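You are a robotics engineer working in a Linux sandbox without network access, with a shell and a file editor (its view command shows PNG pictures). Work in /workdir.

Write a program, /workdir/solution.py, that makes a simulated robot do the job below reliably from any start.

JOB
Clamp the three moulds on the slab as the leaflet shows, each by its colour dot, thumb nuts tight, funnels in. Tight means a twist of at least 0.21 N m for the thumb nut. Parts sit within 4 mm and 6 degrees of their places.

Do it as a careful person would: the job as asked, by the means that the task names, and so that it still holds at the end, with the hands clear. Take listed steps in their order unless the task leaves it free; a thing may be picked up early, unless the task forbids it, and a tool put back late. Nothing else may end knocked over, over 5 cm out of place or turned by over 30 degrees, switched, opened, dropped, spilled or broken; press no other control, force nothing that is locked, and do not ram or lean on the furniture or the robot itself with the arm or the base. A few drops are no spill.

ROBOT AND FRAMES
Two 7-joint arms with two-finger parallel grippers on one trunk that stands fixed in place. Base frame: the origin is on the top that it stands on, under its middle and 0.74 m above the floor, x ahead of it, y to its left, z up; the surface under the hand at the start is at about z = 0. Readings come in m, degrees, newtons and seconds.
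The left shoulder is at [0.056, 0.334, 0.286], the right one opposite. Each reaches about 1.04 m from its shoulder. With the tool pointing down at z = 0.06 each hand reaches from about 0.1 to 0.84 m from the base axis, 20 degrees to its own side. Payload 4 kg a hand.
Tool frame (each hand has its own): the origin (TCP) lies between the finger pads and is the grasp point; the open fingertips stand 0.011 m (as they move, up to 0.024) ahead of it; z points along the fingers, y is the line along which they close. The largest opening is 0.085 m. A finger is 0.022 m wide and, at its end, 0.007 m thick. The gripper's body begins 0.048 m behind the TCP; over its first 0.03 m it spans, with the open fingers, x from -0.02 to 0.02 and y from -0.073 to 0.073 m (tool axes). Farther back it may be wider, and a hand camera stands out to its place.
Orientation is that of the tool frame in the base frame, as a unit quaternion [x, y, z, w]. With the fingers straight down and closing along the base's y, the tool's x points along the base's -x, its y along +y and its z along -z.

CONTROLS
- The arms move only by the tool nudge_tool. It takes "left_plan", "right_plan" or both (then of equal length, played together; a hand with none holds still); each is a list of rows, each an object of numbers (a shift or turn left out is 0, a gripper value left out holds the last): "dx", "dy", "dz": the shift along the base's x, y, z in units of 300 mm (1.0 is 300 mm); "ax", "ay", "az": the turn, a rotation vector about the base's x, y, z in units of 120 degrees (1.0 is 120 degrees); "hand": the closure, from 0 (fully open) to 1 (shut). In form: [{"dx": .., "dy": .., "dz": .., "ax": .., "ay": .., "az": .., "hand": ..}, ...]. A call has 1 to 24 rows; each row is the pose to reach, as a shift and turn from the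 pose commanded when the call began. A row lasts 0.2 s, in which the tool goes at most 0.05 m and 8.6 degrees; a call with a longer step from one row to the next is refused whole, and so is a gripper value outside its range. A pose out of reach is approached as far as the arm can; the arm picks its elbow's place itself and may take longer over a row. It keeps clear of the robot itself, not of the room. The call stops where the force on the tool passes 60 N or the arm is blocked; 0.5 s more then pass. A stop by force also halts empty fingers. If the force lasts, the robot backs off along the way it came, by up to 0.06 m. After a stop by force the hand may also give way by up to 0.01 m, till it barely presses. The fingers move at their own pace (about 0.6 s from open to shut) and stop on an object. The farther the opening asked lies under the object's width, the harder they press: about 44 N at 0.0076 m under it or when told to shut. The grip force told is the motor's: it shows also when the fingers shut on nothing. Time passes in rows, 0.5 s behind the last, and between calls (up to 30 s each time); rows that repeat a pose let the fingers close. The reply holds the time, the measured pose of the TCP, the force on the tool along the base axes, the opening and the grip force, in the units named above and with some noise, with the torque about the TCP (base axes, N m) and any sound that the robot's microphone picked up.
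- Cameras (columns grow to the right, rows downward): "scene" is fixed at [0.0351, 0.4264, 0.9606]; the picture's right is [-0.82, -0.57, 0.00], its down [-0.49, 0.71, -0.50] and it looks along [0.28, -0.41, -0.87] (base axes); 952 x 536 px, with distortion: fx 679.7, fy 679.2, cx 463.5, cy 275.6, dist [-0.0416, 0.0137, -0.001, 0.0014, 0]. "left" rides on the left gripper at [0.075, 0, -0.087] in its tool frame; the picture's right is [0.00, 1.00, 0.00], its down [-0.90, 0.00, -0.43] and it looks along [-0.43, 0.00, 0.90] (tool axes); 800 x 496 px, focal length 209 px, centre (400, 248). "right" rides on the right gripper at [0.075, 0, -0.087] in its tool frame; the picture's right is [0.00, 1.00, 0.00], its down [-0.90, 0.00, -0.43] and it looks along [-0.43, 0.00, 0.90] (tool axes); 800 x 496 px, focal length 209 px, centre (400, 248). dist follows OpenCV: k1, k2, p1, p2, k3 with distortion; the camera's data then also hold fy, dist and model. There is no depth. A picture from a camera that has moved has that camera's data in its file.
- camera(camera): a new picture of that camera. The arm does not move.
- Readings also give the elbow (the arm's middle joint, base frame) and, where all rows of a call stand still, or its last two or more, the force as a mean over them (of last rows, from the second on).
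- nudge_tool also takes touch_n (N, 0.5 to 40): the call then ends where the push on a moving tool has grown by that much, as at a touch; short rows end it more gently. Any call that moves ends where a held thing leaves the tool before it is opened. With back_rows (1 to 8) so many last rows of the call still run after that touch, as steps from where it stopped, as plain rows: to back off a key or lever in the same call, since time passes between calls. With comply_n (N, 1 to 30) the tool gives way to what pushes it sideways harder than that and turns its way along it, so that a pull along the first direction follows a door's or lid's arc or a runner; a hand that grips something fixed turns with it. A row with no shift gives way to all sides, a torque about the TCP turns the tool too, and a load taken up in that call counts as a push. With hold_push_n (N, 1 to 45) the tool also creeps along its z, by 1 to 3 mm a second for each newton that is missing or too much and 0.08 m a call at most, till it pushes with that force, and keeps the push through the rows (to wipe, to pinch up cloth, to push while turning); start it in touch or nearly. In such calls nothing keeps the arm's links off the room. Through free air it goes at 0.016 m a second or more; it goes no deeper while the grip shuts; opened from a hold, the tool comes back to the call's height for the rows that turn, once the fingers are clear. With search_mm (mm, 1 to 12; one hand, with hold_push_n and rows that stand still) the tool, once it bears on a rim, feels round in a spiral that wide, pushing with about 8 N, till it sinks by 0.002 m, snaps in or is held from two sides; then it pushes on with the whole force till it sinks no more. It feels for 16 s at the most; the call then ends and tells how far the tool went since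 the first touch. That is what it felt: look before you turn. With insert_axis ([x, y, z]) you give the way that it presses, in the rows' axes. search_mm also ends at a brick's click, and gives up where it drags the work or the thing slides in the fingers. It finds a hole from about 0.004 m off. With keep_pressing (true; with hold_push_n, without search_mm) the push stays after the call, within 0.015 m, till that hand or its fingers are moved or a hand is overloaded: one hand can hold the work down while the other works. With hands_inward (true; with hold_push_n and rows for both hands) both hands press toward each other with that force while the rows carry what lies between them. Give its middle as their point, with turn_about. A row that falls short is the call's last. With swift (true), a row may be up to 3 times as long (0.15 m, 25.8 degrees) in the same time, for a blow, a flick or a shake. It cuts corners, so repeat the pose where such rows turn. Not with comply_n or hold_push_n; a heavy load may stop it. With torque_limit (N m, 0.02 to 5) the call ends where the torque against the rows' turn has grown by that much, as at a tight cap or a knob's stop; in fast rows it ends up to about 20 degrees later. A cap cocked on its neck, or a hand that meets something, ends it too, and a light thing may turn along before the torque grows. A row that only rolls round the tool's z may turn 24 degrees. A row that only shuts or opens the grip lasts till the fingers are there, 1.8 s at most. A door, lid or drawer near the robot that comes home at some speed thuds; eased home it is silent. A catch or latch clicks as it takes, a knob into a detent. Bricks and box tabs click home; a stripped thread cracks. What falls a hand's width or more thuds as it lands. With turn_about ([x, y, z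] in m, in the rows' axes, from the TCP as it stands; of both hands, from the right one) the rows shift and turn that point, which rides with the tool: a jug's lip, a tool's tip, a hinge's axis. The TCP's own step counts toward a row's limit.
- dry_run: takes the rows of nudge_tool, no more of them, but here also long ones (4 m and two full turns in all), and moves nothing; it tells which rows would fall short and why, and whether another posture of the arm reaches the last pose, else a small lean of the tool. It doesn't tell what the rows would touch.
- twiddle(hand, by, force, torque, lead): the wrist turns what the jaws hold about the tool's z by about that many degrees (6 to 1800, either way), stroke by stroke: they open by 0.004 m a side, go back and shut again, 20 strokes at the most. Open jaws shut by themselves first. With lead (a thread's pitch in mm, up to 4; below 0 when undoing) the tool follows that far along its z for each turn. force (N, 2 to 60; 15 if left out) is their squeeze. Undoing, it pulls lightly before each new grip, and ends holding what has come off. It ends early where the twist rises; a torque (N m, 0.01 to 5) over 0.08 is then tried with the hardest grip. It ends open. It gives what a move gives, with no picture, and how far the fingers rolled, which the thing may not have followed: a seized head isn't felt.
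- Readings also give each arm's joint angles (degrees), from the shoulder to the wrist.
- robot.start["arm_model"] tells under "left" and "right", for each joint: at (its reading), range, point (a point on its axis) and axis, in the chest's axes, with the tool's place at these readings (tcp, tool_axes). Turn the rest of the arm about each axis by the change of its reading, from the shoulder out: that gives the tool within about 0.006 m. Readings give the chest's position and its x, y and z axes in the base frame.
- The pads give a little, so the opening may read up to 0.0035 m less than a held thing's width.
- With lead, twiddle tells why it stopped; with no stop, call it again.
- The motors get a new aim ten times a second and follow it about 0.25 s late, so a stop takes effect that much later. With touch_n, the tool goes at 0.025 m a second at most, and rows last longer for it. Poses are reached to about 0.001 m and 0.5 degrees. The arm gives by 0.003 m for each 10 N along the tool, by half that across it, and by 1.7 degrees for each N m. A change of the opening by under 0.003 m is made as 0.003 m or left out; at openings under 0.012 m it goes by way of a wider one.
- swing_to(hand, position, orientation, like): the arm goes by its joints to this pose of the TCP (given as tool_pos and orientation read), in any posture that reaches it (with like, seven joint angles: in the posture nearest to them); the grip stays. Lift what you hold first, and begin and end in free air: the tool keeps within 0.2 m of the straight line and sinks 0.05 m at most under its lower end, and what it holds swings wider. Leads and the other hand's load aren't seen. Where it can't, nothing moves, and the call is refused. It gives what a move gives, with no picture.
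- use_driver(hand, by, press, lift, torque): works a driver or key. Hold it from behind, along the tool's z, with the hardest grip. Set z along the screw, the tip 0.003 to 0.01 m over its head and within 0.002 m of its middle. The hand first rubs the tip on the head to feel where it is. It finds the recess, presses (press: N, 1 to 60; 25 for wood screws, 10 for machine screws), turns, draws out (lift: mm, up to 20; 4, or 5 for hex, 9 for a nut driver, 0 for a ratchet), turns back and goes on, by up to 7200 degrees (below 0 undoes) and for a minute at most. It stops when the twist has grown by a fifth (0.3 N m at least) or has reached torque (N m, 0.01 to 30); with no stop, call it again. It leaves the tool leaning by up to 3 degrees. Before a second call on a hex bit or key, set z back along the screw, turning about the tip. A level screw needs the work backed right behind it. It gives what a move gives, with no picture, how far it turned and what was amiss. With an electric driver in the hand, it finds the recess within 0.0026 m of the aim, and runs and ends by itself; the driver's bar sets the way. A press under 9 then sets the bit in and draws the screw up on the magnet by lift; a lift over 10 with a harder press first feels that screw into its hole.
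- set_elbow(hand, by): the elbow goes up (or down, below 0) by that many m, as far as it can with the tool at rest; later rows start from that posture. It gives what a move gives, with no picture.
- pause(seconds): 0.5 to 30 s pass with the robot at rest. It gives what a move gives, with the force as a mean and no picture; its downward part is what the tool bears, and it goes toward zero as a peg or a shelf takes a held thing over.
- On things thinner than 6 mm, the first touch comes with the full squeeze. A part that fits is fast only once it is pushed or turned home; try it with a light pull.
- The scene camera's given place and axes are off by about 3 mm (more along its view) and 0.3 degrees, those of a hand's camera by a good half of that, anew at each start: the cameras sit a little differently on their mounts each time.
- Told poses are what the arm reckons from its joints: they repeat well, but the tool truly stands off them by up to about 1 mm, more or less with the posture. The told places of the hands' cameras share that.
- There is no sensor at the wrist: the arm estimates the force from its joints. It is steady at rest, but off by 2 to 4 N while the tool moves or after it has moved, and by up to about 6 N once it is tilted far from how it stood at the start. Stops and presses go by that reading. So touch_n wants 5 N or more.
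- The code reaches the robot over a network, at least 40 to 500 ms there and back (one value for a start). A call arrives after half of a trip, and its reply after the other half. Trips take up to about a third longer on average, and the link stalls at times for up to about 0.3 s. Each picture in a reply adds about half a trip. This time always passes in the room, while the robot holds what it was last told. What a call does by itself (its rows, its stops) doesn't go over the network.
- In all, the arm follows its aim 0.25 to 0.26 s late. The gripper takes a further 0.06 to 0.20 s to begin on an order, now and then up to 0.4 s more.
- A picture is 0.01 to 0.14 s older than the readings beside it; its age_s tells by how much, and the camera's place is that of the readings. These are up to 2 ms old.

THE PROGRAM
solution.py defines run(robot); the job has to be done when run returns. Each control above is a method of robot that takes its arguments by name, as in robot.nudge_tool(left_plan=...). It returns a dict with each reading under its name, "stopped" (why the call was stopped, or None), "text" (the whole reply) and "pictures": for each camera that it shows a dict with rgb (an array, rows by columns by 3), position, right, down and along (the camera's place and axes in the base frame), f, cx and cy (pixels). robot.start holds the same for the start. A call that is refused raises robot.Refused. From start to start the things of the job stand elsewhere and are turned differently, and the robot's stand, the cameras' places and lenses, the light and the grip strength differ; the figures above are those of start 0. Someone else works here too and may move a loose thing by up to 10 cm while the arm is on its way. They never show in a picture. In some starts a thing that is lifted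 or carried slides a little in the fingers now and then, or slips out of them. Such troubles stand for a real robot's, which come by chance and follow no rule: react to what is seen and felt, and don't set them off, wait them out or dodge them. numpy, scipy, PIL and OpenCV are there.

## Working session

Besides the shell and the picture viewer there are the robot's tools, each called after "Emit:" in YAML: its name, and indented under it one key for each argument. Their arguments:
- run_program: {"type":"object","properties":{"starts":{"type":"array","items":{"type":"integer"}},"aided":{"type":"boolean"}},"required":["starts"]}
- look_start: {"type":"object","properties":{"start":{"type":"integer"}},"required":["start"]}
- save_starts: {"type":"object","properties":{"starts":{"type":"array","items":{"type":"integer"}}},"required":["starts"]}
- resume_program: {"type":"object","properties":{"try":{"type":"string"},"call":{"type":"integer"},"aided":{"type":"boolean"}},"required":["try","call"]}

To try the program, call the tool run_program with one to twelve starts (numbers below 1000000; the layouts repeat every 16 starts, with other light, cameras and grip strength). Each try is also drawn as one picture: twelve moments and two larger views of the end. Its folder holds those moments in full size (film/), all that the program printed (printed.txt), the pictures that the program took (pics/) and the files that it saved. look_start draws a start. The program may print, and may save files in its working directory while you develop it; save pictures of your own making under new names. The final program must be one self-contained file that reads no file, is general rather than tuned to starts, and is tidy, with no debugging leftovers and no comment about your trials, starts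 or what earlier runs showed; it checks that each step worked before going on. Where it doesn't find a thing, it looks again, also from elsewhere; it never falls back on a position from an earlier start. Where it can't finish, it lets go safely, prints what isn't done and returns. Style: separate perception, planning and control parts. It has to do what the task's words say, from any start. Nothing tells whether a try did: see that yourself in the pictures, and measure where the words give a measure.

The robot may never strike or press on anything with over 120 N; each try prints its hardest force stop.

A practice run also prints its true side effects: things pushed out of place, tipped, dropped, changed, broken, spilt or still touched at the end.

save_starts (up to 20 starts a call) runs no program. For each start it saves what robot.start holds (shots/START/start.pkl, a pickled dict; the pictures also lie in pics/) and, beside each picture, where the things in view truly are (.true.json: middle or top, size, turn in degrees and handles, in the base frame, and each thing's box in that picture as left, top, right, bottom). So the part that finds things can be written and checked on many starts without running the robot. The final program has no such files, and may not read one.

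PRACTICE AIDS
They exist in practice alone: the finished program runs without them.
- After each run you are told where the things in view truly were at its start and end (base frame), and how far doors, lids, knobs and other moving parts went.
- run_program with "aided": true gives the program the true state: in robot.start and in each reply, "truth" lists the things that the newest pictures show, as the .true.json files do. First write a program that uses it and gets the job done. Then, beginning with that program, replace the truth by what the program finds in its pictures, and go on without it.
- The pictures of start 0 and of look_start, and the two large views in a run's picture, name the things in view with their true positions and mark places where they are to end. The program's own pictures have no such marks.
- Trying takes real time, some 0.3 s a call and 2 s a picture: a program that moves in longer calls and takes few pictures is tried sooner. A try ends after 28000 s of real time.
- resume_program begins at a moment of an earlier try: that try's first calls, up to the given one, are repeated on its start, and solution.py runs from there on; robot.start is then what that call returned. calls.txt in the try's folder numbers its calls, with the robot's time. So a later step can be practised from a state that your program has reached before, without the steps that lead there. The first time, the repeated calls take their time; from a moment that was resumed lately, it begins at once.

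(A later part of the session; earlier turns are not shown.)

```bash
cd /workdir && cat src/35_detection.py src/36_fallen.py
```

```text
# ============================================================================
# Perception: finding the parts and everything else that stands on the table
# ============================================================================

WORK_AREA = ((-0.15, 1.02), (-0.85, 0.85))
CUP = 0.038  # the height of the middle of a funnel's cup
GOOD_AGREEMENT = 0.6


def grid(area, cell, height=0.0):
    xs, ys = (np.arange(low, high, cell) for low, high in area)
    return np.stack(np.broadcast_arrays(xs[:, None], ys, height), -1)


class TopView:
    """What several views agree on about an area of the table, as seen from straight above."""

    CELL = 0.003

    def __init__(self, views, area):
        self.views, self.ground, self.layers = views, grid(area, self.CELL), {}
        self.weights = [np.linalg.norm(self.ground - view.eye, axis=2) ** -3 for view in views]

    def labels(self, heights):
        """Each view's labels at these heights over each cell."""
        for height in set(heights) - set(self.layers):
            self.layers[height] = [view.labels_at(self.ground + height * Z) for view in self.views]
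        return np.stack([self.layers[height] for height in heights], 1)

    def evidence(self, material, heights, backdrops):
        """For each cell, how surely the material fills it (1 to -1) and how surely it lies bare (1 to -1)."""
        labels = self.labels(heights)
        seen = (labels != UNSEEN).all(1) * np.array(self.weights)
        filled = ((labels == MATERIALS.index(material)).all(1) * seen).sum(0) / np.maximum(seen.sum(0), 1e-6)
        bare = np.isin(labels, [MATERIALS.index(name) for name in backdrops]).any((0, 1))
        known = seen.any(0)
        return np.float32(known * (2 * filled - 1)), np.float32(known * (2 * bare * (1 - filled) - 1))

    def match(self, material, heights, solids, yaws, count, backdrops=("table",)):
        """The best places, as poses on the table, for a section through the solids at these heights."""
        filled, bare = self.evidence(material, heights, backdrops)
        radius = max(np.linalg.norm(solid.corners()[:, :2], axis=1).max() for solid in solids) + 0.015
        cells = np.arange(-int(radius / self.CELL), int(radius / self.CELL) + 1) * self.CELL
        section = np.stack(np.broadcast_arrays(cells[:, None], cells, np.mean(heights)), -1)
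        scores = []
        for yaw in yaws:
            gap = np.min([solid.moved(turn(Z, yaw)).gap(section) for solid in solids], 0)
            inside, around = np.float32(gap < 0), np.float32((gap > 0.004) & (gap < 0.013))
            scores.append(cv2.filter2D(filled, -1, 0.6 * inside / inside.sum(), borderType=cv2.BORDER_CONSTANT)
                          + cv2.filter2D(bare, -1, 0.4 * around / around.sum(), borderType=cv2.BORDER_CONSTANT))
        best, turns = np.max(scores, 0), np.argmax(scores, 0)
        peaks = np.argwhere((best == ndimage.maximum_filter(best, 9)) & (best > 0.3))
        places = []
        for peak in map(tuple, peaks[np.argsort(-best[tuple(peaks.T)])]):
            if len(places) < count and all(np.linalg.norm(self.ground[peak] - place[:3, 3]) > 0.02 for place in places):
                places.append(pose(self.ground[peak]) @ turn(Z, yaws[turns[peak]]))
        return places


def solids_of(things, *without):
    return [solid for thing in things if thing not in without for solid in thing.solids()]


def region_of(view, solids, margin, share=0.0):
    """The pixels that some solids cover, each grown by a margin and by a share of its size."""
    region = np.zeros(view.labels.shape, np.uint8)
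    for solid in solids:
        corners = Solid(solid.place, solid.half + margin + share * solid.half.max(), solid.is_round).corners()
        corners = np.linspace(corners[:, None], corners, 9).reshape(-1, 3)
        corners = corners[view.depth(corners) > 0.02]
        if len(corners):
            cv2.fillConvexPoly(region, cv2.convexHull(np.rint(view.project(corners)).astype(np.int32)), 1)
    return region > 0


def nearest_views(views, thing, solids, count=1):
    """The views that show most of the thing, and show it largest."""
    points = apply(thing.pose, thing.shape.edges[::5, :3])
    merits = np.array([view.shows(points, solids).mean() ** 2 / np.linalg.norm(view.eye - thing.middle) for view in views])
    return [views[index] for index in np.argsort(-merits)[:count] if merits[index] >= 0.4 * merits.max()]


def confirm(views, guess, things, spread):
    """Fit a guess in its best view and check it in the next best; returns its mean agreement and the thing."""
    solids = [solid for other in things if distance(other.pose, guess.pose) < 0.3 for solid in other.solids()]
    best, *others = nearest_views(views, guess, solids, 3)
    fits = [fit_outline([best], guess, solids, spread)]
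    if fits[0].points < 20 or fits[0].agreement < GOOD_AGREEMENT - 0.1:
        return 0.0, guess
    thing = Thing(guess.kind, fits[0].pose, guess.colour)
    fits += [fit_outline([view], thing, solids, np.minimum(spread, spread_of(2, 2, 1, 1, 1, 2))) for view in others]
    return np.average([fit.agreement for fit in fits], weights=[fit.points for fit in fits]), thing


def brightness(views, thing, points):
    """The logarithm of the brightness at points of a thing, in its best view."""
    view = nearest_views(views, thing, ())[0]
    return np.log(view.colours(view.project(apply(thing.pose, points))[None])[0].mean(1).clip(0) + 4)


def pour_hole_score(views, thing):
    """Above zero for the narrow hole of a cover, below zero for the wide cavity of a block."""
    inner, middle, outer = (brightness(views, thing, circle(radius, 24) + thing.shape.size[2] * Z).mean()
                            for radius in (0.003, 0.0095, 0.0175))
    return (middle - inner) - 2 * (outer - middle)


def support_under(point, things):
    """The height at which a funnel standing at this point would have its foot."""
    for thing in things:
        x, y = apply(inverse(thing.pose), point)[:2]
        if thing.kind in ("bar", "holder") and (np.abs([x, y]) < thing.shape.size[:2] / 2 + 0.003).all():
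            in_hole = thing.kind == "holder" and min(np.hypot(x - station, y) for station in STATIONS) < 0.008
            return thing.pose[2, 3] + thing.shape.size[2] - in_hole * SPOUT
    return 0.0


def lying_funnel(cup, yaw, tilt=LYING_TILT):
    return pose(cup) @ turn(Z, yaw) @ turn(Y, tilt) @ shift(z=-CUP)


class Finder:
    """Finds the parts that are still missing in some views of an area."""

    def __init__(self, views, area, known):
        self.views, self.top, self.things = views, TopView(views, area), list(known)

    def find(self, wanted):
        """The things found for a list of kinds and colours."""
        known = len(self.things)
        for kind, heights, step in (("slab", (0.003, 0.018), 4), ("bar", (0.006,), 3),
                                    ("holder", (0.003, 0.024), 5), ("frame", (0.007,), 3)):
            if (kind, "") in wanted:
                self.find_long(kind, heights, step)
        for colour in COLOURS:
            self.find_mould_halves(colour, [kind for kind in ("block", "cover") if (kind, colour) in wanted])
        self.find_greys([kind for kind, _ in wanted if kind in ("nut", "funnel")])
        return self.things[known:]

    def is_taken(self, guess):
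        """Whether a thing of the same material is already known to be there."""
        return any(solid.gap(guess.middle) < 0.008 for thing in self.things if thing.material == guess.material
                   for solid in thing.solids())

    def ranked(self, guesses, spread):
        results = [confirm(self.views, guess, self.things, spread) for guess in guesses if not self.is_taken(guess)]
        return sorted((result for result in results if result[0] > GOOD_AGREEMENT - 0.1), key=lambda result: -result[0])

    def find_long(self, kind, heights, step):
        places = self.top.match(Thing(kind, np.eye(4)).material, heights, SHAPES[kind].solids, range(0, 180, step), 3)
        flips = (0, 180) if kind == "slab" else (0,)
        guesses = [Thing(kind, place @ turn(Z, flip)) for place in places for flip in flips]
        self.things += [thing for _, thing in self.ranked(guesses, spread_of(5, 5, 1, 0.2, 0.2, 2))[:1]]

    def find_mould_halves(self, colour, kinds):
        if not kinds:
            return
        places = self.top.match(colour, (0.003, 0.02), SHAPES["cover"].solids, range(0, 180, 15), 4)
        halves = []
        for place in places:
            guesses = [Thing("block", place @ turn(Z, yaw), colour) for yaw in (0, 90)]
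            halves += self.ranked(guesses, spread_of(3, 3, 1, 0.2, 0.2, 8))[:1]
        halves = [thing for _, thing in sorted(halves, key=lambda half: -half[0])[:len(kinds)]]
        scores = [pour_hole_score(self.views, thing) for thing in halves]
        for thing, score in zip(halves, scores):
            thing.kind = "cover" if score > (np.mean(scores) if len(halves) == 2 else 0) else "block"
            if thing.kind in kinds:
                self.things.append(thing)

    def find_greys(self, kinds):
        """Nuts and funnels; a funnel may stand, sit in the holder or lie on its side."""
        if not kinds:
            return
        disc, backdrops = [Solid.rod((0, 0, 0), (0, 0, 0.1), 0.014)], ("table", "wood", "brown")
        low, high, higher = (self.top.match("grey", heights, disc, (0,), len(kinds) + 4, backdrops)
                             for heights in ((0.012, 0.02), (0.032, 0.043), (0.044, 0.055)))
        results = []
        if "nut" in kinds:
            guesses = [Thing("nut", place @ turn(Z, yaw)) for place in low for yaw in (0, 30)]
            results += self.ranked(guesses, spread_of(3, 3, 1, 0.2, 0.2, 10))
        if "funnel" in kinds:
            guesses = [Thing("funnel", shift(z=support_under(place[:3, 3], self.things)) @ place) for place in high + higher]
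            results += self.ranked(guesses, spread_of(4, 4, 1, 0.2, 0.2, 0.2))
            guesses = [guess for place in low for guess in self.lying_guesses(place)]
            results += self.ranked(guesses, spread_of(4, 4, 2, 3, 3, 12))
        kinds = list(kinds)
        for _, thing in sorted(results, key=lambda result: -result[0]):
            if thing.kind in kinds and not self.is_taken(thing) and self.has_its_shade(thing):
                kinds.remove(thing.kind)
                self.things.append(thing)

    def lying_guesses(self, place):
        """The three likeliest ways for a funnel to lie at a place."""
        spine = [(0.003, 0), (0.008, 0), (0.013, 0), (0.02, 0.008), (0.03, 0.014), (0.041, 0.016)]
        body = np.array([(0, side * radius, z) for z, radius in spine for side in (-1, 0, 1)])
        beyond = np.array([(0, side * radius, z) for z, radius in ((0.01, 0.011), (0.02, 0.017), (0.054, 0.008)) for side in (-1, 1)])
        cup = 0.019 + min(support_under(place[:3, 3], self.things), BAR)
        poses = [lying_funnel(apply(place @ turn(Z, yaw), (back, 0, cup)), yaw)
                 for yaw, back in itertools.product(range(0, 360, 15), (0.002, 0.007))]
        solids = solids_of([thing for thing in self.things if distance(thing.pose, place) < 0.2])
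        scores = 0
        for model, weight in ((body, 1), (beyond, -0.4)):
            points = np.array([apply(guess, model) for guess in poses])
            shown = np.array([view.shows(points.reshape(-1, 3), solids, -0.001).reshape(points.shape[:2]) for view in self.views])
            grey = np.array([view.labels_at(points) == MATERIALS.index("grey") for view in self.views])
            scores += weight * (grey & shown).sum((0, 2)) / (shown.sum((0, 2)) + 1)
        chosen = []
        for index in np.argsort(-scores):
            if scores[index] > 0.45 and all(angle(poses[index][:3, 2], other[:3, 2]) > 35 for other in chosen):
                chosen.append(poses[index])
        return [Thing("funnel", guess) for guess in chosen[:3]]

    def has_its_shade(self, thing):
        """A nut is much darker than the table in places, and a funnel is lighter in places."""
        size = thing.shape.size
        body = np.vstack([circle(share * size[0] / 2, 24) + height * size[2] * Z for share, height in ((0.1, 1), (0.7, 0.7), (0.94, 0.97))])
        around = brightness(self.views, thing, apply(inverse(thing.pose), circle(0.035, 24) + thing.middle * [1, 1, 0]))
        shades = brightness(self.views, thing, body)
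        if thing.kind == "nut":
            return shades.min() < np.median(around) - 0.4
        return np.percentile(shades, 85) > np.percentile(around, 30) + 0.1


def read_dots(views, slab):
    """The colours of the slab's dots along its x, or None if they do not show as three different ones."""
    colours = []
    for station in STATIONS:
        points = apply(slab.pose, circle(0.003, 8) + (station, DOT_Y, SLAB_TOP))
        labels = np.array([view.labels_at(points[None]) for view in views])
        votes = [(labels == MATERIALS.index(colour)).sum() for colour in COLOURS]
        colours.append(COLOURS[np.argmax(votes)] if max(votes) > 3 else None)
    return colours if set(colours) == set(COLOURS) else None


class Clutter:
    """Whatever else stands on the table: the space over covered ground that no view has seen through."""

    CELL, LEVELS = 0.01, np.arange(0, 0.41, 0.01)
    TALLEST = 0.28

    def __init__(self, views, things):
        ground = grid(WORK_AREA, self.CELL)
        covered, empty = np.zeros(ground.shape[:2], bool), np.zeros(ground.shape[:2] + self.LEVELS.shape, bool)
        for view in views:
            labels = self.unexplained(view, things)
            covered |= view.labels_at(ground, labels) == 1
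            for index in np.flatnonzero(self.LEVELS < view.eye[2] - 0.05):
                empty[..., index] |= view.labels_at(ground + self.LEVELS[index] * Z, labels) == 0
        table = np.zeros(covered.shape, np.uint8)
        patches = ndimage.label(ndimage.binary_opening(empty[..., 0], np.ones((4, 4))))[0]
        bare = (patches > 0) & np.isin(patches, patches[np.linalg.norm(ground - (0.35, 0, 0), axis=2) < 0.35])
        if bare.any():
            cv2.fillConvexPoly(table, cv2.convexHull(np.argwhere(bare)[:, ::-1].astype(np.int32)), 1)
        covered = ndimage.binary_opening(covered & ~empty[..., 0] & (table > 0), np.ones((3, 3)))
        heights = np.where(~empty & (self.LEVELS <= self.TALLEST), self.LEVELS, 0).max(2)
        self.heights = np.where(covered, heights, -1.0)
        self.ground, self.empty, self.table = ground, empty, table > 0
        self.measure()

    def find_leaflet(self, views):
        """The leaflet, as the leaning board that best fills the largest covered patch, or None."""
        patches, count = ndimage.label(self.heights >= 0)
        sizes = np.bincount(patches.ravel(), minlength=2)[1:]
        if sizes.max() * self.CELL ** 2 < 0.04:
            return None
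        spots = self.ground[patches == sizes.argmax() + 1]
        spots = spots[np.linalg.norm(spots - spots.mean(0), axis=1) < 0.09]
        across, up = np.linspace(-0.2, 0.2, 17), np.linspace(0.005, 0.3, 12)
        board = apply(LEAFLET_BOARD, [(x, y, 0) for x in across for y in up[[0, 5, 11]]] + [(x, y, 0) for x in across[::16] for y in up])
        fringe = apply(LEAFLET_BOARD, [(x, 0.005, 0.012) for x in across] + [(x * 1.11, y, 0) for x in across[::16] for y in up])
        best = []
        for yaw in range(0, 360, 2):
            filled, clear = (ndimage.map_coordinates(self.empty, self.cells(spots[:, None] + apply(turn(Z, yaw), points)),
                                                     order=0, mode="nearest").mean(1) for points in (board, fringe))
            scores = clear - 2 * filled
            best.append((scores.max(), yaw, spots[scores.argmax()]))
        score, yaw, spot = max(best, key=lambda entry: entry[0])
        if score < 0.3:
            return None
        return confirm(views, Thing("leaflet", pose(spot) @ turn(Z, yaw)), [], spread_of(6, 6, 1, 0.2, 0.2, 2))[1]

    @staticmethod
    def unexplained(view, things):
        """A picture of 0 for the table, 1 for anything unknown and UNSEEN for the robot and the parts."""
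        other = cv2.morphologyEx(np.uint8(view.labels != MATERIALS.index("table")), cv2.MORPH_OPEN, np.ones((4, 4)))
        known = (view.open_labels == UNSEEN) | region_of(view, solids_of(things), 0.006, 0.05)
        return np.where(known, np.uint8(UNSEEN), other)

    def measure(self):
        filled = self.LEVELS <= self.heights[..., None]
        self.gaps = ndimage.distance_transform_edt(~filled) * self.CELL - 0.008 if filled.any() else np.ones(filled.shape)

    def cells(self, points):
        return np.moveaxis((points - self.ground[0, 0]) / self.CELL, -1, 0)

    def gap(self, points):
        return ndimage.map_coordinates(self.gaps, self.cells(points), order=1, mode="nearest")

    def is_over_table(self, points):
        return ndimage.map_coordinates(self.table, self.cells(points)[:2], order=0).all()

    def forget(self, thing):
        """Take out what has turned out to be a part."""
        points = self.ground + thing.middle[2] * Z
        part = np.min([solid.gap(points) for solid in thing.solids()], 0) < 0.03
        if (self.heights[part] >= 0).any():
            self.heights[part] = -1.0
            self.measure()


class FallenFinder:
    """Finds one part that may lie any way up, on the table or on other parts, from its silhouettes."""

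    def __init__(self, views, area, known, kind, colour):
        self.views, self.area, self.known = views, area, known
        self.thing = Thing(kind, np.eye(4), colour)
        self.signs = [self.sign_map(view) for view in views]

    def sign_map(self, view):
        """A picture that is 1 where the part may show, below 0 where it does not and 0 where that cannot be told."""
        labels = view.open_labels
        own = labels == MATERIALS.index(self.thing.material)
        if self.thing.kind == "nut":
            own |= np.isin(labels, BRASS) & (cv2.dilate(np.uint8(own), np.ones((9, 9))) > 0)
        signs = np.where(own, 1.0, np.where(labels == MATERIALS.index("table"), -1.0, -0.4))
        for thing in sorted(self.known, key=lambda thing: thing.kind != "slab"):
            region = region_of(view, thing.solids(), 0.003) & own
            if thing.kind == "slab" and self.thing.material == "grey" and region.any():
                shade = np.log(view.image.mean(2) + 4)
                contrast = (shade - np.median(shade[region])) * (1 if self.thing.kind == "funnel" else -1)
                inner = region_of(view, thing.solids()[:1], -0.002) & ~region_of(view, thing.solids()[1:], 0.003)
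                signs[region] = np.where(contrast > 0.3, inner, -0.4)[region]
            elif thing.material == self.thing.material or thing.kind == "leaflet":
                signs[region] = -0.1
        return cv2.GaussianBlur(np.float32(np.where(labels == UNSEEN, 0, signs)), (0, 0), 0.8)

    def sample(self, view, signs, points):
        pixels = np.where(view.depth(points)[..., None] > 0.03, view.project(points), -9).astype(np.float32)
        return cv2.remap(signs, pixels, None, cv2.INTER_LINEAR)

    def spots(self):
        """The likeliest places for the part, as poses at its middle."""
        if self.thing.shape.size[0] > 0.1:
            top = TopView(self.views, self.area)
            return [shift(z=height) @ place for height in (0.008, 0.025)
                    for place in top.match(self.thing.material, (height,), self.thing.shape.solids, range(0, 180, 4), 2)]
        points = np.stack([grid(self.area, 0.004, height) for height in np.arange(0.012, 0.11, 0.01)], 2)
        votes = np.array([self.sample(view, signs, points.reshape(len(points), -1, 3)) for view, signs in zip(self.views, self.signs)])
        votes = (votes.sum(0) / (np.abs(votes).sum(0) + 1)).reshape(points.shape[:3])
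        votes = ndimage.uniform_filter(votes, (5, 5, 1)) - 1.5 * points[..., 2]
        best, levels = votes.max(2), votes.argmax(2)
        peaks = np.argwhere((best == ndimage.maximum_filter(best, 15)) & (best > 0.1))
        return [pose(points[i, j, levels[i, j]]) for i, j in sorted(peaks, key=lambda peak: -best[tuple(peak)])[:4]]

    def coverage(self, middles, rotations):
        """For each pose, the share of the part's usual silhouette that lies on its own pixels, less that beside them."""
        shape, matrices = self.thing.shape, rotations.as_matrix().transpose(0, 2, 1)
        points = (shape.surface[:, :3] - shape.size[2] / 2 * Z) @ matrices + middles[:, None]
        patches = shape.surface[:, 3:] @ matrices
        total = 0
        for view, signs in zip(self.views, self.signs):
            facing = np.maximum((patches * unit(view.eye - middles)[:, None]).sum(2), 0)
            total += (facing * self.sample(view, signs, points)).sum(1)
        usual = np.linalg.norm(shape.surface[:, 3:], axis=1).sum() / 4
        return total / len(self.views) / usual - 30 * np.maximum(-0.001 - points[..., 2].min(1), 0) - 2 * middles[:, 2]

    def settle(self, spot, rest):
        """The pose near a spot and a way to lie that covers the part's pixels best."""
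        random, shape = np.random.default_rng(0), self.thing.shape
        is_long = shape.size[0] > 0.1
        yaws = Rotation.from_euler("z", yaw_of(spot) + random.uniform(-1, 1, (600, 1)) * (3 if is_long else 180), degrees=True)
        rotations, middles = yaws * Rotation.from_matrix(rest[:3, :3]), np.tile(spot[:3, 3], (600, 1))
        for scale in (1, 0.7, 0.5, 0.4, 0.3, 0.2, 0.15, 0.1):
            turns = random.normal(0, scale, (600, 3)) * np.radians((18, 3, 2) if is_long else (15, 15, 15))
            rotations = rotations * Rotation.from_rotvec(turns)
            middles = middles + random.normal(0, 0.006 * scale, (600, 3))
            best = np.argsort(-self.coverage(middles, rotations))[:20].repeat(30)
            rotations, middles = rotations[best], middles[best]
        return pose(middles[0], rotations[0].as_matrix()) @ shift(z=-shape.size[2] / 2)

    def judge(self, place):
        """Fit a rough pose to the edges; returns a merit and the thing."""
        thing = replace(self.thing, pose=place)
        solids = solids_of([other for other in self.known if distance(other.pose, place) < 0.3])
        turns = (6, 1, 1) if thing.shape.size[0] > 0.1 else (6, 6, 15 if thing.kind == "nut" else 6)
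        for _ in range(2):
            fit = fit_outline(self.views, thing, solids, spread_of(2.5, 2.5, 2.5, *turns), thing.pose @ shift(z=thing.shape.size[2] / 2))
            thing.pose = fit.pose
        coverage = self.coverage(thing.middle[None], Rotation.from_matrix(thing.pose[None, :3, :3]))[0]
        if fit.points < 25 or fit.agreement < GOOD_AGREEMENT or coverage < 0.15:
            return 0.0, thing
        return fit.agreement + coverage, thing

    def find(self):
        rests = RESTS[self.thing.kind][:3]
        results = [self.judge(self.settle(spot, rest)) for spot in self.spots() for rest in rests]
        self.results = results
        merit, thing = max(results, key=lambda result: result[0], default=(0.0, None))
        return right_way_up(self.views, thing) if merit else None


def right_way_up(views, thing):
    """Turn a part whose outline is the same both ways up so that it agrees with the look of its faces."""
    height = {"block": BLOCK, "nut": NUT + 0.0048}.get(thing.kind, thing.shape.size[2])
    flipped = replace(thing, pose=thing.pose @ shift(z=height) @ turn(X, 180))
    if thing.kind == "bar":
        return min((thing, flipped), key=lambda option: tilt_of(option.pose))
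    if thing.kind == "nut":
        return max((thing, flipped), key=lambda option: brass_share(views, option) + 0.15 * (tilt_of(option.pose) < 45))
    if thing.kind in SOFT:
        hollow_on_top = hollowness(views, thing) - hollowness(views, flipped) > 0
        return thing if hollow_on_top == (thing.kind == "block") else flipped
    return thing


def brass_share(views, nut):
    """How much of the brass boss under a nut shows where it should."""
    ring = circle(1.0, 16)
    points = apply(nut.pose, np.vstack([0.006 * ring - 0.0005 * Z, 0.0085 * ring + 0.002 * Z]))
    shown = [view.labels_at(points[None])[0][view.shows(points, nut.solids(), 0.0)] for view in views]
    return np.isin(np.concatenate(shown), BRASS).sum() / (sum(map(len, shown)) + 8)


def hollowness(views, thing):
    """Above zero if the top of a mould half looks hollowed out, below zero if it looks flat, zero if it is unseen."""
    height = BLOCK if thing.kind == "block" else COVER
    radii = (0.0, 0.004, 0.008, 0.011) if thing.kind == "block" else (0.0095, 0.011)
    inner, outer = (apply(thing.pose, np.vstack([circle(radius, 24) for radius in rings]) + height * Z) for rings in (radii, (0.017,)))
    total = 0.0
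    for view in views:
        facing = unit(view.eye - inner[0]) @ thing.pose[:3, 2]
        if facing > 0.15 and view.shows(outer).all():
            shades = [np.log(view.colours(view.project(points)[None])[0].mean(1).clip(0) + 4) for points in (inner, outer)]
            unevenness = np.sqrt(((shades[0] - np.median(shades[1])) ** 2).mean())
            thing.dbg = getattr(thing, "dbg", []) + [(round(facing, 2), round(float(unevenness), 2))]
            total += facing ** 2 * np.log(unevenness / 0.11)
    return total
```

```bash
cd /workdir && cat src/38_bench.py src/40_planning.py
```

```text
# ============================================================================
# Perception: keeping track of the parts
# ============================================================================

PARTS = ([(kind, "") for kind in ("slab", "frame", "bar", "holder", "nut", "nut", "funnel", "funnel", "funnel")]
         + [(kind, colour) for kind in ("block", "cover") for colour in COLOURS])


def is_lying(thing):
    return tilt_of(thing.pose) > 30


def levelled(thing, place):
    """A fitted pose without the lean that a part at rest cannot have."""
    if thing.kind == "funnel" and tilt_of(place) > 30:
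        axis = place[:3, 2]
        return lying_funnel(apply(place, CUP * Z), np.degrees(np.arctan2(axis[1], axis[0])), tilt_of(place))
    middle = thing.shape.size[2] / 2 * Z
    return pose(apply(place, middle) - middle) @ turn(Z, yaw_of(place))


class Bench:
    """Where the parts are, as last seen."""

    def __init__(self):
        self.things, self.clutter, self.dots = [], None, None

    def all(self, kind, colour=""):
        return [thing for thing in self.things if (thing.kind, thing.colour) == (kind, colour)]

    def one(self, kind, colour=""):
        return next(iter(self.all(kind, colour)), None)

    def missing(self):
        wanted = list(PARTS)
        for thing in self.things:
            if (thing.kind, thing.colour) in wanted:
                wanted.remove((thing.kind, thing.colour))
        return wanted

    def near(self, place, reach, *without):
        """The solids of the things within reach of a point."""
        return solids_of([thing for thing in self.things if np.linalg.norm(thing.middle - place)
                          < reach + thing.shape.size[0] / 2], *without)

    def find_missing(self, views, area=WORK_AREA, held=()):
        found = Finder(views, area, self.things).find(self.missing())
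        for thing in found:
            thing.pose = self.at_rest(thing, thing.pose)
            if self.clutter:
                self.clutter.forget(thing)
        self.things += found
        if self.one("slab") and not self.dots:
            self.dots = read_dots(views, self.one("slab"))

    def map_clutter(self, views):
        self.things = [thing for thing in self.things if thing.kind != "leaflet"]
        self.things += filter(None, [Clutter(views, self.things).find_leaflet(views)])
        self.clutter = Clutter(views, self.things)

    def at_rest(self, thing, place):
        """A fitted pose, levelled and set on what bears it."""
        place = levelled(thing, place)
        if tilt_of(place) < 1:
            height = support_under(place[:3, 3], self.things) if thing.kind == "funnel" else 0.0
            if abs(place[2, 3] - height) < 0.005:
                place[2, 3] = height
        return place

    def measure(self, view, thing, spread, extra=()):
        solids = self.near((view.eye + thing.middle) / 2, 0.2, thing) + list(extra)
        return fit_outline([view], thing, solids, spread)

    def check_loose(self, view, thing, trusted):
        """Fit a loose part anew; returns whether it is there, or None if too little of it shows."""
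        if thing.kind == "funnel":
            spread = spread_of(4, 4, 4, 6, 6, 10) if is_lying(thing) else spread_of(4, 4, 1, 0.2, 0.2, 0.2)
        else:
            spread = spread_of(4, 4, 0.7, 0.2, 0.2, 2 if thing.shape.size[0] > 0.1 else 6)
        fit = self.measure(view, thing, spread)
        if fit.points < 0.6 * len(thing.shape.outline(apply(inverse(thing.pose), view.eye))) and not (trusted and fit.points > 30):
            return None
        if fit.agreement < GOOD_AGREEMENT - 0.1:
            return False
        if trusted or (fit.agreement > 0.8 and fit.errors[:2].max() < 0.001):
            thing.pose = self.at_rest(thing, fit.pose)
        return True

    def review(self, view, focus):
        """Check the loose parts about one of them, and look for any that has gone; returns whether that one showed."""
        around = [thing for thing in self.things if not thing.fitted and thing.kind not in ("leaflet", "slab")
                  and np.linalg.norm(thing.middle - focus.middle) < 0.15 + thing.shape.size[0] / 2]
        there = {thing: self.check_loose(view, thing, thing is focus) for thing in sorted(around, key=lambda t: -t.shape.size[0])}
        self.things = [thing for thing in self.things if there.get(thing) is not False]
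        if self.missing():
            self.find_missing([view], [span(0.5, middle) for middle in focus.middle[:2]])
        return bool(there[focus])

    def move_slab(self, place):
        slab = self.one("slab")
        motion = place @ inverse(slab.pose)
        for thing in [slab] + [thing for thing in self.things if thing.fitted]:
            thing.pose = motion @ thing.pose

    def sight(self, view, anchor):
        """The pose of the thing that takes a part, as this view shows it; None if it is not there."""
        slab, motion, shown = self.one("slab"), np.eye(4), False
        steps = [(slab, 2.5)] if anchor is slab or anchor.fitted else []
        steps += [(anchor, 1 if anchor.fitted else 2.5)] if anchor is not slab else []
        for thing, play in steps:
            trial = Thing(thing.kind, motion @ thing.pose, thing.colour)
            solids = self.near((view.eye + thing.middle) / 2, 0.2, thing)
            fit = fit_outline([view], trial, solids, spread_of(play, play, 0.5, 0.08, 0.08, min(play / thing.shape.size[0] / 10, 2)))
            LOG("sight", thing.name, "%.2f" % fit.agreement, fit.points, D(*difference(trial.pose, fit.pose)), fit.points and D(*difference(trial.pose, fit.cautious)), (fit.errors * [1e3, 1e3, 1e3, 57, 57, 57]).round(2))
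            if fit.points >= 25 and fit.agreement > GOOD_AGREEMENT:
                motion, shown = fit.cautious @ inverse(thing.pose), True
            elif fit.points >= 60 and not shown:
                return None
        return motion @ anchor.pose

    def is_seated(self, view, thing, seat, place):
        """Fit the slab and a part just put down anew; returns whether the part sits in its seat."""
        slab = self.one("slab")
        if seat.anchor is slab or (seat.anchor and seat.anchor.fitted):
            fit = self.measure(view, slab, spread_of(3, 3, 0.5, 0.08, 0.08, 1.2))
            LOG("after: slab %.2f" % fit.agreement, fit.points, D(*difference(slab.pose, fit.pose)))
            if fit.points >= 40 and fit.agreement > GOOD_AGREEMENT:
                self.move_slab(levelled(slab, fit.pose) if False else pose(fit.pose[:3, 3] * [1, 1, 0]) @ turn(Z, yaw_of(fit.pose)))
        wanted = thing.pose = seat.pose(place)
        lean = 0.2 / thing.shape.size[0]
        fit = self.measure(view, thing, spread_of(1.5, 1.5, 2.5, min(lean, 3), min(lean, 3), 15 if thing.kind == "nut" else min(lean, 3)))
        ends = thing.shape.edges[::4, :3]
        LOG("after:", thing.name, "%.2f" % fit.agreement, fit.points, D(*difference(wanted, fit.pose)), (fit.errors * [1e3, 1e3, 1e3, 57, 57, 57]).round(2))
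        if fit.agreement > GOOD_AGREEMENT:
            thing.pose = levelled(thing, fit.pose)
            if tilt_of(thing.pose) < 1:
                thing.pose[2, 3] = wanted[2, 3]
        return True


def estimate_mount(views, slab, solids):
    """How a hand's camera is off its told place, from views of the slab with the hand turned differently."""
    places = [view.place for view in views]
    trial, spread = Thing("slab", slab.pose), np.r_[spread_of(9, 9, 0.01, 0.03, 0.03, 3), spread_of(2, 2, 2, 0.3, 0.3, 0.3)]
    fits = [fit_outline([view], slab, solids, spread_of(5, 5, 2.5, 0.3, 0.3, 1.5)) for view in views]
    drift = np.zeros(12)
    for width in (None, 1.5, 1.0, 0.7, 0.6):
        if width is None:
            trace = [Trace([view], Thing("slab", fit.pose), solids, 3) for view, fit in zip(views, fits)]
            rates = np.vstack([np.hstack([part.rates(slab.pose), -part.rates(view.place)]) for part, view in zip(trace, views)])
            offsets = np.concatenate([(part.slopes * (part.points - apply(slab.pose @ inverse(fit.pose), part.points))).sum(1)
                                      for part, fit in zip(trace, fits)])
            drift += np.linalg.solve(rates.T @ rates + np.diag(0.16 / spread ** 2), rates.T @ offsets)
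        else:
            trace = Trace(views, trial, solids, 4)
            of_camera = np.array([trace.rates(view.place) for view in views])[trace.view_index, np.arange(len(trace.points))]
            drift += trace.solve(np.hstack([trace.rates(slab.pose), -of_camera]), spread, drift, width)[0]
        trial.pose = slab.pose @ twist(drift[:6])
        for view, place in zip(views, places):
            view.place = place @ twist(drift[6:])
    return (twist(drift[6:]), trial.pose) if trace.agreement() > GOOD_AGREEMENT else None


# ============================================================================
# Planning: kinematics, clearance, routes and the choice of grasps
# ============================================================================

SWIVELS = np.array([0, 15, -15, 30, -30, 50, -50, 70, -70])


class Chain:
    """One arm's kinematics; joint angles are in radians, one posture to a row."""

    def __init__(self, model, chest):
        self.reference, self.limits = np.radians(model["at"]), np.radians(model["range"])
        self.points, self.axes = np.array(model["point"]) + chest, unit(model["axis"])
        self.cross = np.array([np.cross(np.eye(3), axis) for axis in self.axes])
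        self.tool = pose(np.array(model["tcp"]) + chest, Rotation.from_matrix(np.array(model["tool_axes"]).T).as_matrix())
        points, axes, tool = (value[0] for value in self.forward(np.zeros((1, 7))))
        self.signs, self.upright_tool = np.sign([axes[i, 2 - i % 2] for i in range(7)]), tool[:3, :3]
        self.shoulder = np.r_[points[0, :2], points[1, 2]]
        self.upper, self.fore, self.hand = np.diff([points[1, 2], points[3, 2], points[5, 2], tool[2, 3]])
        self.column = Solid.rod(self.shoulder * [1, 1, 0], self.shoulder, 0.05)

    def forward(self, joints):
        """Each joint's point and axis, and the tool's pose."""
        change, link = joints - self.reference, np.tile(np.eye(4), (len(joints), 1, 1))
        points, axes = np.empty((2, len(joints), 7, 3))
        for i, cross in enumerate(self.cross):
            rotation = link[:, :3, :3]
            points[:, i], axes[:, i] = rotation @ self.points[i] + link[:, :3, 3], rotation @ self.axes[i]
            sine, cosine = np.sin(change[:, i, None, None]), np.cos(change[:, i, None, None])
            rotation[:] = rotation @ (np.eye(3) + sine * cross + (1 - cosine) * (cross @ cross))
            link[:, :3, 3] = points[:, i] - rotation @ self.points[i]
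        return points, axes, link @ self.tool

    def tool_at(self, joints):
        return self.forward(joints[None])[2][0]

    def follow(self, joints, target, rounds=3):
        """The postures after the least joint motion to a pose, and whether each is valid there."""
        for _ in range(rounds):
            points, axes, tool = self.forward(joints)
            rotation = Rotation.from_matrix(target[:3, :3] @ tool[:, :3, :3].transpose(0, 2, 1)).as_rotvec()
            error = np.hstack([target[:3, 3] - tool[:, :3, 3], rotation])
            rates = np.concatenate([np.cross(axes, tool[:, None, :3, 3] - points), axes], 2)
            normal = rates.transpose(0, 2, 1) @ rates + 1e-5 * np.eye(6)
            joints = joints + (rates @ np.linalg.solve(normal, error[..., None]))[..., 0]
        return joints, (np.abs(error).max(1) < 0.002) & (self.leeway(joints) > 2)

    def leeway(self, joints):
        """Degrees from the nearest joint limit or from the straight wrist and elbow."""
        to_limit = np.minimum(joints - self.limits[:, 0], self.limits[:, 1] - joints).min(-1)
        return np.degrees(np.minimum(to_limit, np.minimum(np.abs(joints[..., 5]) - 0.1, joints[..., 3] - 0.25)))

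    def postures(self, target):
        """Postures that reach a pose, from elbow up to elbow well aside, with their swivels."""
        wrist = target[:3, 3] - self.hand * target[:3, 2] - self.shoulder
        reach = np.linalg.norm(wrist)
        if not 0.235 < reach < self.upper + self.fore - 0.004:
            return np.zeros((0, 7)), np.zeros(0)
        cosine = (self.upper ** 2 + reach ** 2 - self.fore ** 2) / (2 * self.upper * reach)
        aside, swivel = unit(np.cross(Z, wrist)), np.radians(SWIVELS)[:, None]
        outward = np.cos(swivel) * np.cross(wrist / reach, aside) + np.sin(swivel) * aside
        upper = cosine * wrist / reach + np.sqrt(1 - cosine ** 2) * outward
        fore = unit(wrist - self.upper * upper)
        hinge = unit(np.cross(upper, fore))
        shoulder = euler_zyz(np.stack([np.cross(hinge, upper), hinge, upper], 2))
        leaning_back = np.abs(shoulder[:, 2]) > 2.2
        shoulder[leaning_back] = shoulder[leaning_back] * [1, -1, 1] - np.pi * np.sign(shoulder[leaning_back]) * [1, 0, 1]
        hand = euler_zyz(np.stack([np.cross(hinge, fore), hinge, fore], 1) @ target[:3, :3] @ self.upright_tool.T)
        joints = np.column_stack([shoulder, np.arccos((upper * fore).sum(1)), hand]) * self.signs
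        joints, valid = self.follow(joints, target, 5)
        return joints[valid], SWIVELS[valid]

    def blockers(self, joints):
        """Generous solids about the column, the upper arm, the forearm and the hand."""
        points, _, tool = (value[0] for value in self.forward(joints[None]))
        return [Solid.rod(self.shoulder * [1, 1, 0], self.shoulder + 0.06 * Z, 0.056), Solid.rod(points[1], points[3], 0.065),
                Solid.rod(points[3], points[5], 0.06), Solid.rod(points[5], apply(tool, 0.03 * Z), 0.1)]

    def balls(self, joints, tool_balls):
        """Centres and radii of balls that cover the arm, then of those that ride on the tool."""
        points, axes, tool = self.forward(joints)
        centres = [points[:, i] + reach * axes[:, i] for i in (1, 3, 5) for reach in (-0.025, 0.025)]
        centres += [points[:, i] + share * (points[:, i + 2] - points[:, i]) for i, count in ((1, 8), (3, 7))
                    for share in np.arange(1, count) / count]
        radii = [0.056] * 4 + [0.046] * 2 + [0.053] * 7 + [0.047] * 6
        riding = tool_balls[:, :3] @ tool[:, :3, :3].transpose(0, 2, 1) + tool[:, None, :3, 3]
        return np.concatenate([np.stack(centres, 1), riding], 1), np.r_[radii, tool_balls[:, 3]]


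ARM_BALLS = 19
FAR_BALLS = np.r_[4:6, 16:ARM_BALLS]  # the arm's balls that can meet its own column


def euler_zyz(rotations):
    return np.column_stack([np.arctan2(rotations[:, 1, 2], rotations[:, 0, 2]),
                            np.arccos(np.clip(rotations[:, 2, 2], -1, 1)),
                            np.arctan2(rotations[:, 2, 1], -rotations[:, 2, 0])])


def load_balls(kind, in_tool):
    """Small balls along the edges of a held part, in the tool frame."""
    points = SHAPES[kind].edges[::4, :3]
    return np.column_stack([apply(in_tool, points), np.full(len(points), 0.001)])


class Space:
    """What one arm has to keep clear of."""

    def __init__(self, chain, things, clutter, other_chain, other_joints):
        self.chain, self.clutter = chain, clutter
        self.solids = [solid for thing in things for solid in thing.solids()]
        self.centres = np.array([solid.place[:3, 3] for solid in self.solids]).reshape(-1, 3)
        self.extents = np.array([np.linalg.norm(solid.half) for solid in self.solids])
        self.body = TRUNK + [other_chain.column]
        centres, radii = other_chain.balls(other_joints[None], hand_balls(FULL_OPENING))
        self.other = np.column_stack([centres[0], radii])[radii > 0.012]

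    def room(self, joints, tool_balls):
        """For each posture, the least free distance; the arm and the robot's body count with margins."""
        centres, radii = self.chain.balls(joints, tool_balls)
        padded = radii + np.where(np.arange(len(radii)) < ARM_BALLS, 0.012, np.where(radii > 0.02, 0.005, 0))
        gaps = np.minimum(centres[..., 2], self.clutter.gap(centres) if self.clutter else 1)
        gaps = np.minimum(gaps, np.minimum(centres[..., 0] + 0.35, 0.92 - np.abs(centres[..., 1])))
        low = (centres[..., 2] - padded).min(0) < 0.32
        if low.any() and self.solids:
            points = centres[:, low]
            outside = np.maximum(points.min((0, 1)) - self.centres, self.centres - points.max((0, 1))).max(1)
            for index in np.flatnonzero(outside < self.extents + 0.1):
                gaps[:, low] = np.minimum(gaps[:, low], self.solids[index].gap(points))
        body = np.min([solid.gap(centres) for solid in self.body], 0)
        far = np.r_[FAR_BALLS, ARM_BALLS:len(radii)]
        body[:, far] = np.minimum(body[:, far], self.chain.column.gap(centres[:, far]))
        big = radii > 0.012
        apart = np.linalg.norm(centres[:, big, None] - self.other[:, :3], axis=3) - self.other[:, 3]
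        body[:, big] = np.minimum(body[:, big], apart.min(2) - 0.02)
        return np.minimum(gaps - padded, body - radii - 0.008).min(1)

    def glide(self, joints, start, end, tool_balls):
        """The postures after a straight move of the tool, and the room on the way (-1 if it fails)."""
        offset, rotation = difference(start, end)
        steps = int(max(np.linalg.norm(offset) / 0.015, np.linalg.norm(rotation) / 5)) + 1
        way, valid = [joints], np.ones(len(joints), bool)
        for step in range(1, steps + 1):
            joints, reached = self.chain.follow(joints, between(start, end, step / steps))
            way.append(joints)
            valid &= reached
        room = self.room(np.concatenate(way), tool_balls).reshape(steps + 1, -1).min(0)
        return joints, np.where(valid, room, -1.0)

    def can_swing(self, start, end, tool_balls, margin):
        """Whether the joints can go straight from one posture to another."""
        steps = int(np.abs((end - start) * [1, 1, 1, 1, 0.6, 0.6, 0.4]).max() / 0.035) + 3
        way = np.linspace(start, end, steps)
        tools = self.chain.forward(way)[2]
        if (tools[:, 2, 2] > max(tools[0, 2, 2], tools[-1, 2, 2], -0.8) + 0.15).any():
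            return False
        needed = np.minimum(margin, self.room(way[[0, -1]], tool_balls) - 0.003)
        eased = np.array([np.linalg.norm(tools[:, :3, 3] - tools[i, :3, 3], axis=1) for i in (0, -1)])
        needed = np.minimum(margin, (needed[:, None] + 0.25 * eased).min(0))
        return all((self.room(way[i::4], tool_balls) > needed[i::4]).all() for i in range(min(4, steps)))

    def route(self, start, end, tool_balls, margin=0.022):
        """Postures to swing through, ending with the given one, or None."""
        def free(first, second):
            return self.can_swing(first, second, tool_balls, margin)

        if free(start, end):
            return [end]
        stops = self.raised([start, (start + end) / 2, end])
        stops = [stop for stop in stops if self.room(stop[None], tool_balls)[0] > margin]
        nodes, links = [start] + stops + [end], {}
        lengths = np.abs(np.array(nodes)[:, None] - np.array(nodes)).max(2) + 0.25
        lengths[0, -1] = lengths[-1, 0] = 0
        for _ in range(150):
            before = shortest_path(lengths, directed=False, indices=0, return_predecessors=True)[1]
            path = [len(nodes) - 1]
            while before[path[0]] >= 0:
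                path.insert(0, before[path[0]])
            if len(path) == 1:
                return None
            for pair in zip(path, path[1:]):
                if pair not in links:
                    links[pair] = free(nodes[pair[0]], nodes[pair[1]])
                if not links[pair]:
                    lengths[pair] = lengths[pair[::-1]] = 0
                    break
            else:
                return [nodes[index] for index in path[1:]]
        return None

    def raised(self, postures):
        """Possible stops on a route: above the given postures, and drawn to a handy reach."""
        stops = []
        for joints in postures:
            tool = self.chain.tool_at(joints)
            outward = (tool[:3, 3] - self.chain.shoulder) * [1, 1, 0]
            for rise, reach in itertools.product((0.04, 0.1, 0.2, 0.32), (None, 0.3, 0.48)):
                target = shift(z=rise) @ tool
                if reach is not None:
                    target = inverse(along(-tool[:3, 2])) @ pose(rotation=tool[:3, :3])
                    target[:3, 3] = tool[:3, 3] + unit(outward) * reach - outward + rise * Z
                moved = joints[None]
                for share in (0.25, 0.5, 0.75, 1):
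                    moved, valid = self.chain.follow(moved, between(tool, target, share))
                if valid[0]:
                    stops.append(moved[0])
        return stops

    def stances(self, target, rise, tool_balls):
        """The postures from which the tool can go straight down by rise to a pose, with their costs."""
        joints, swivels = self.chain.postures(target)
        if len(joints):
            valid = self.room(joints, tool_balls) > 0
            joints, swivels = joints[valid], swivels[valid]
        if not len(joints):
            return joints, np.zeros(0)
        above, room = self.glide(joints, target, shift(z=rise) @ target, tool_balls)
        lifted = joints + 0.25 * (above - joints)
        spare = np.minimum(self.room(lifted, tool_balls), self.room(above, tool_balls))
        leeway = np.minimum(self.chain.leeway(joints), self.chain.leeway(above))
        costs = np.abs(swivels) / 60 + np.maximum(0, 15 - leeway) / 6 + np.maximum(0, 0.012 - spare) / 0.006
        return above[room > 0], costs[room > 0]
```

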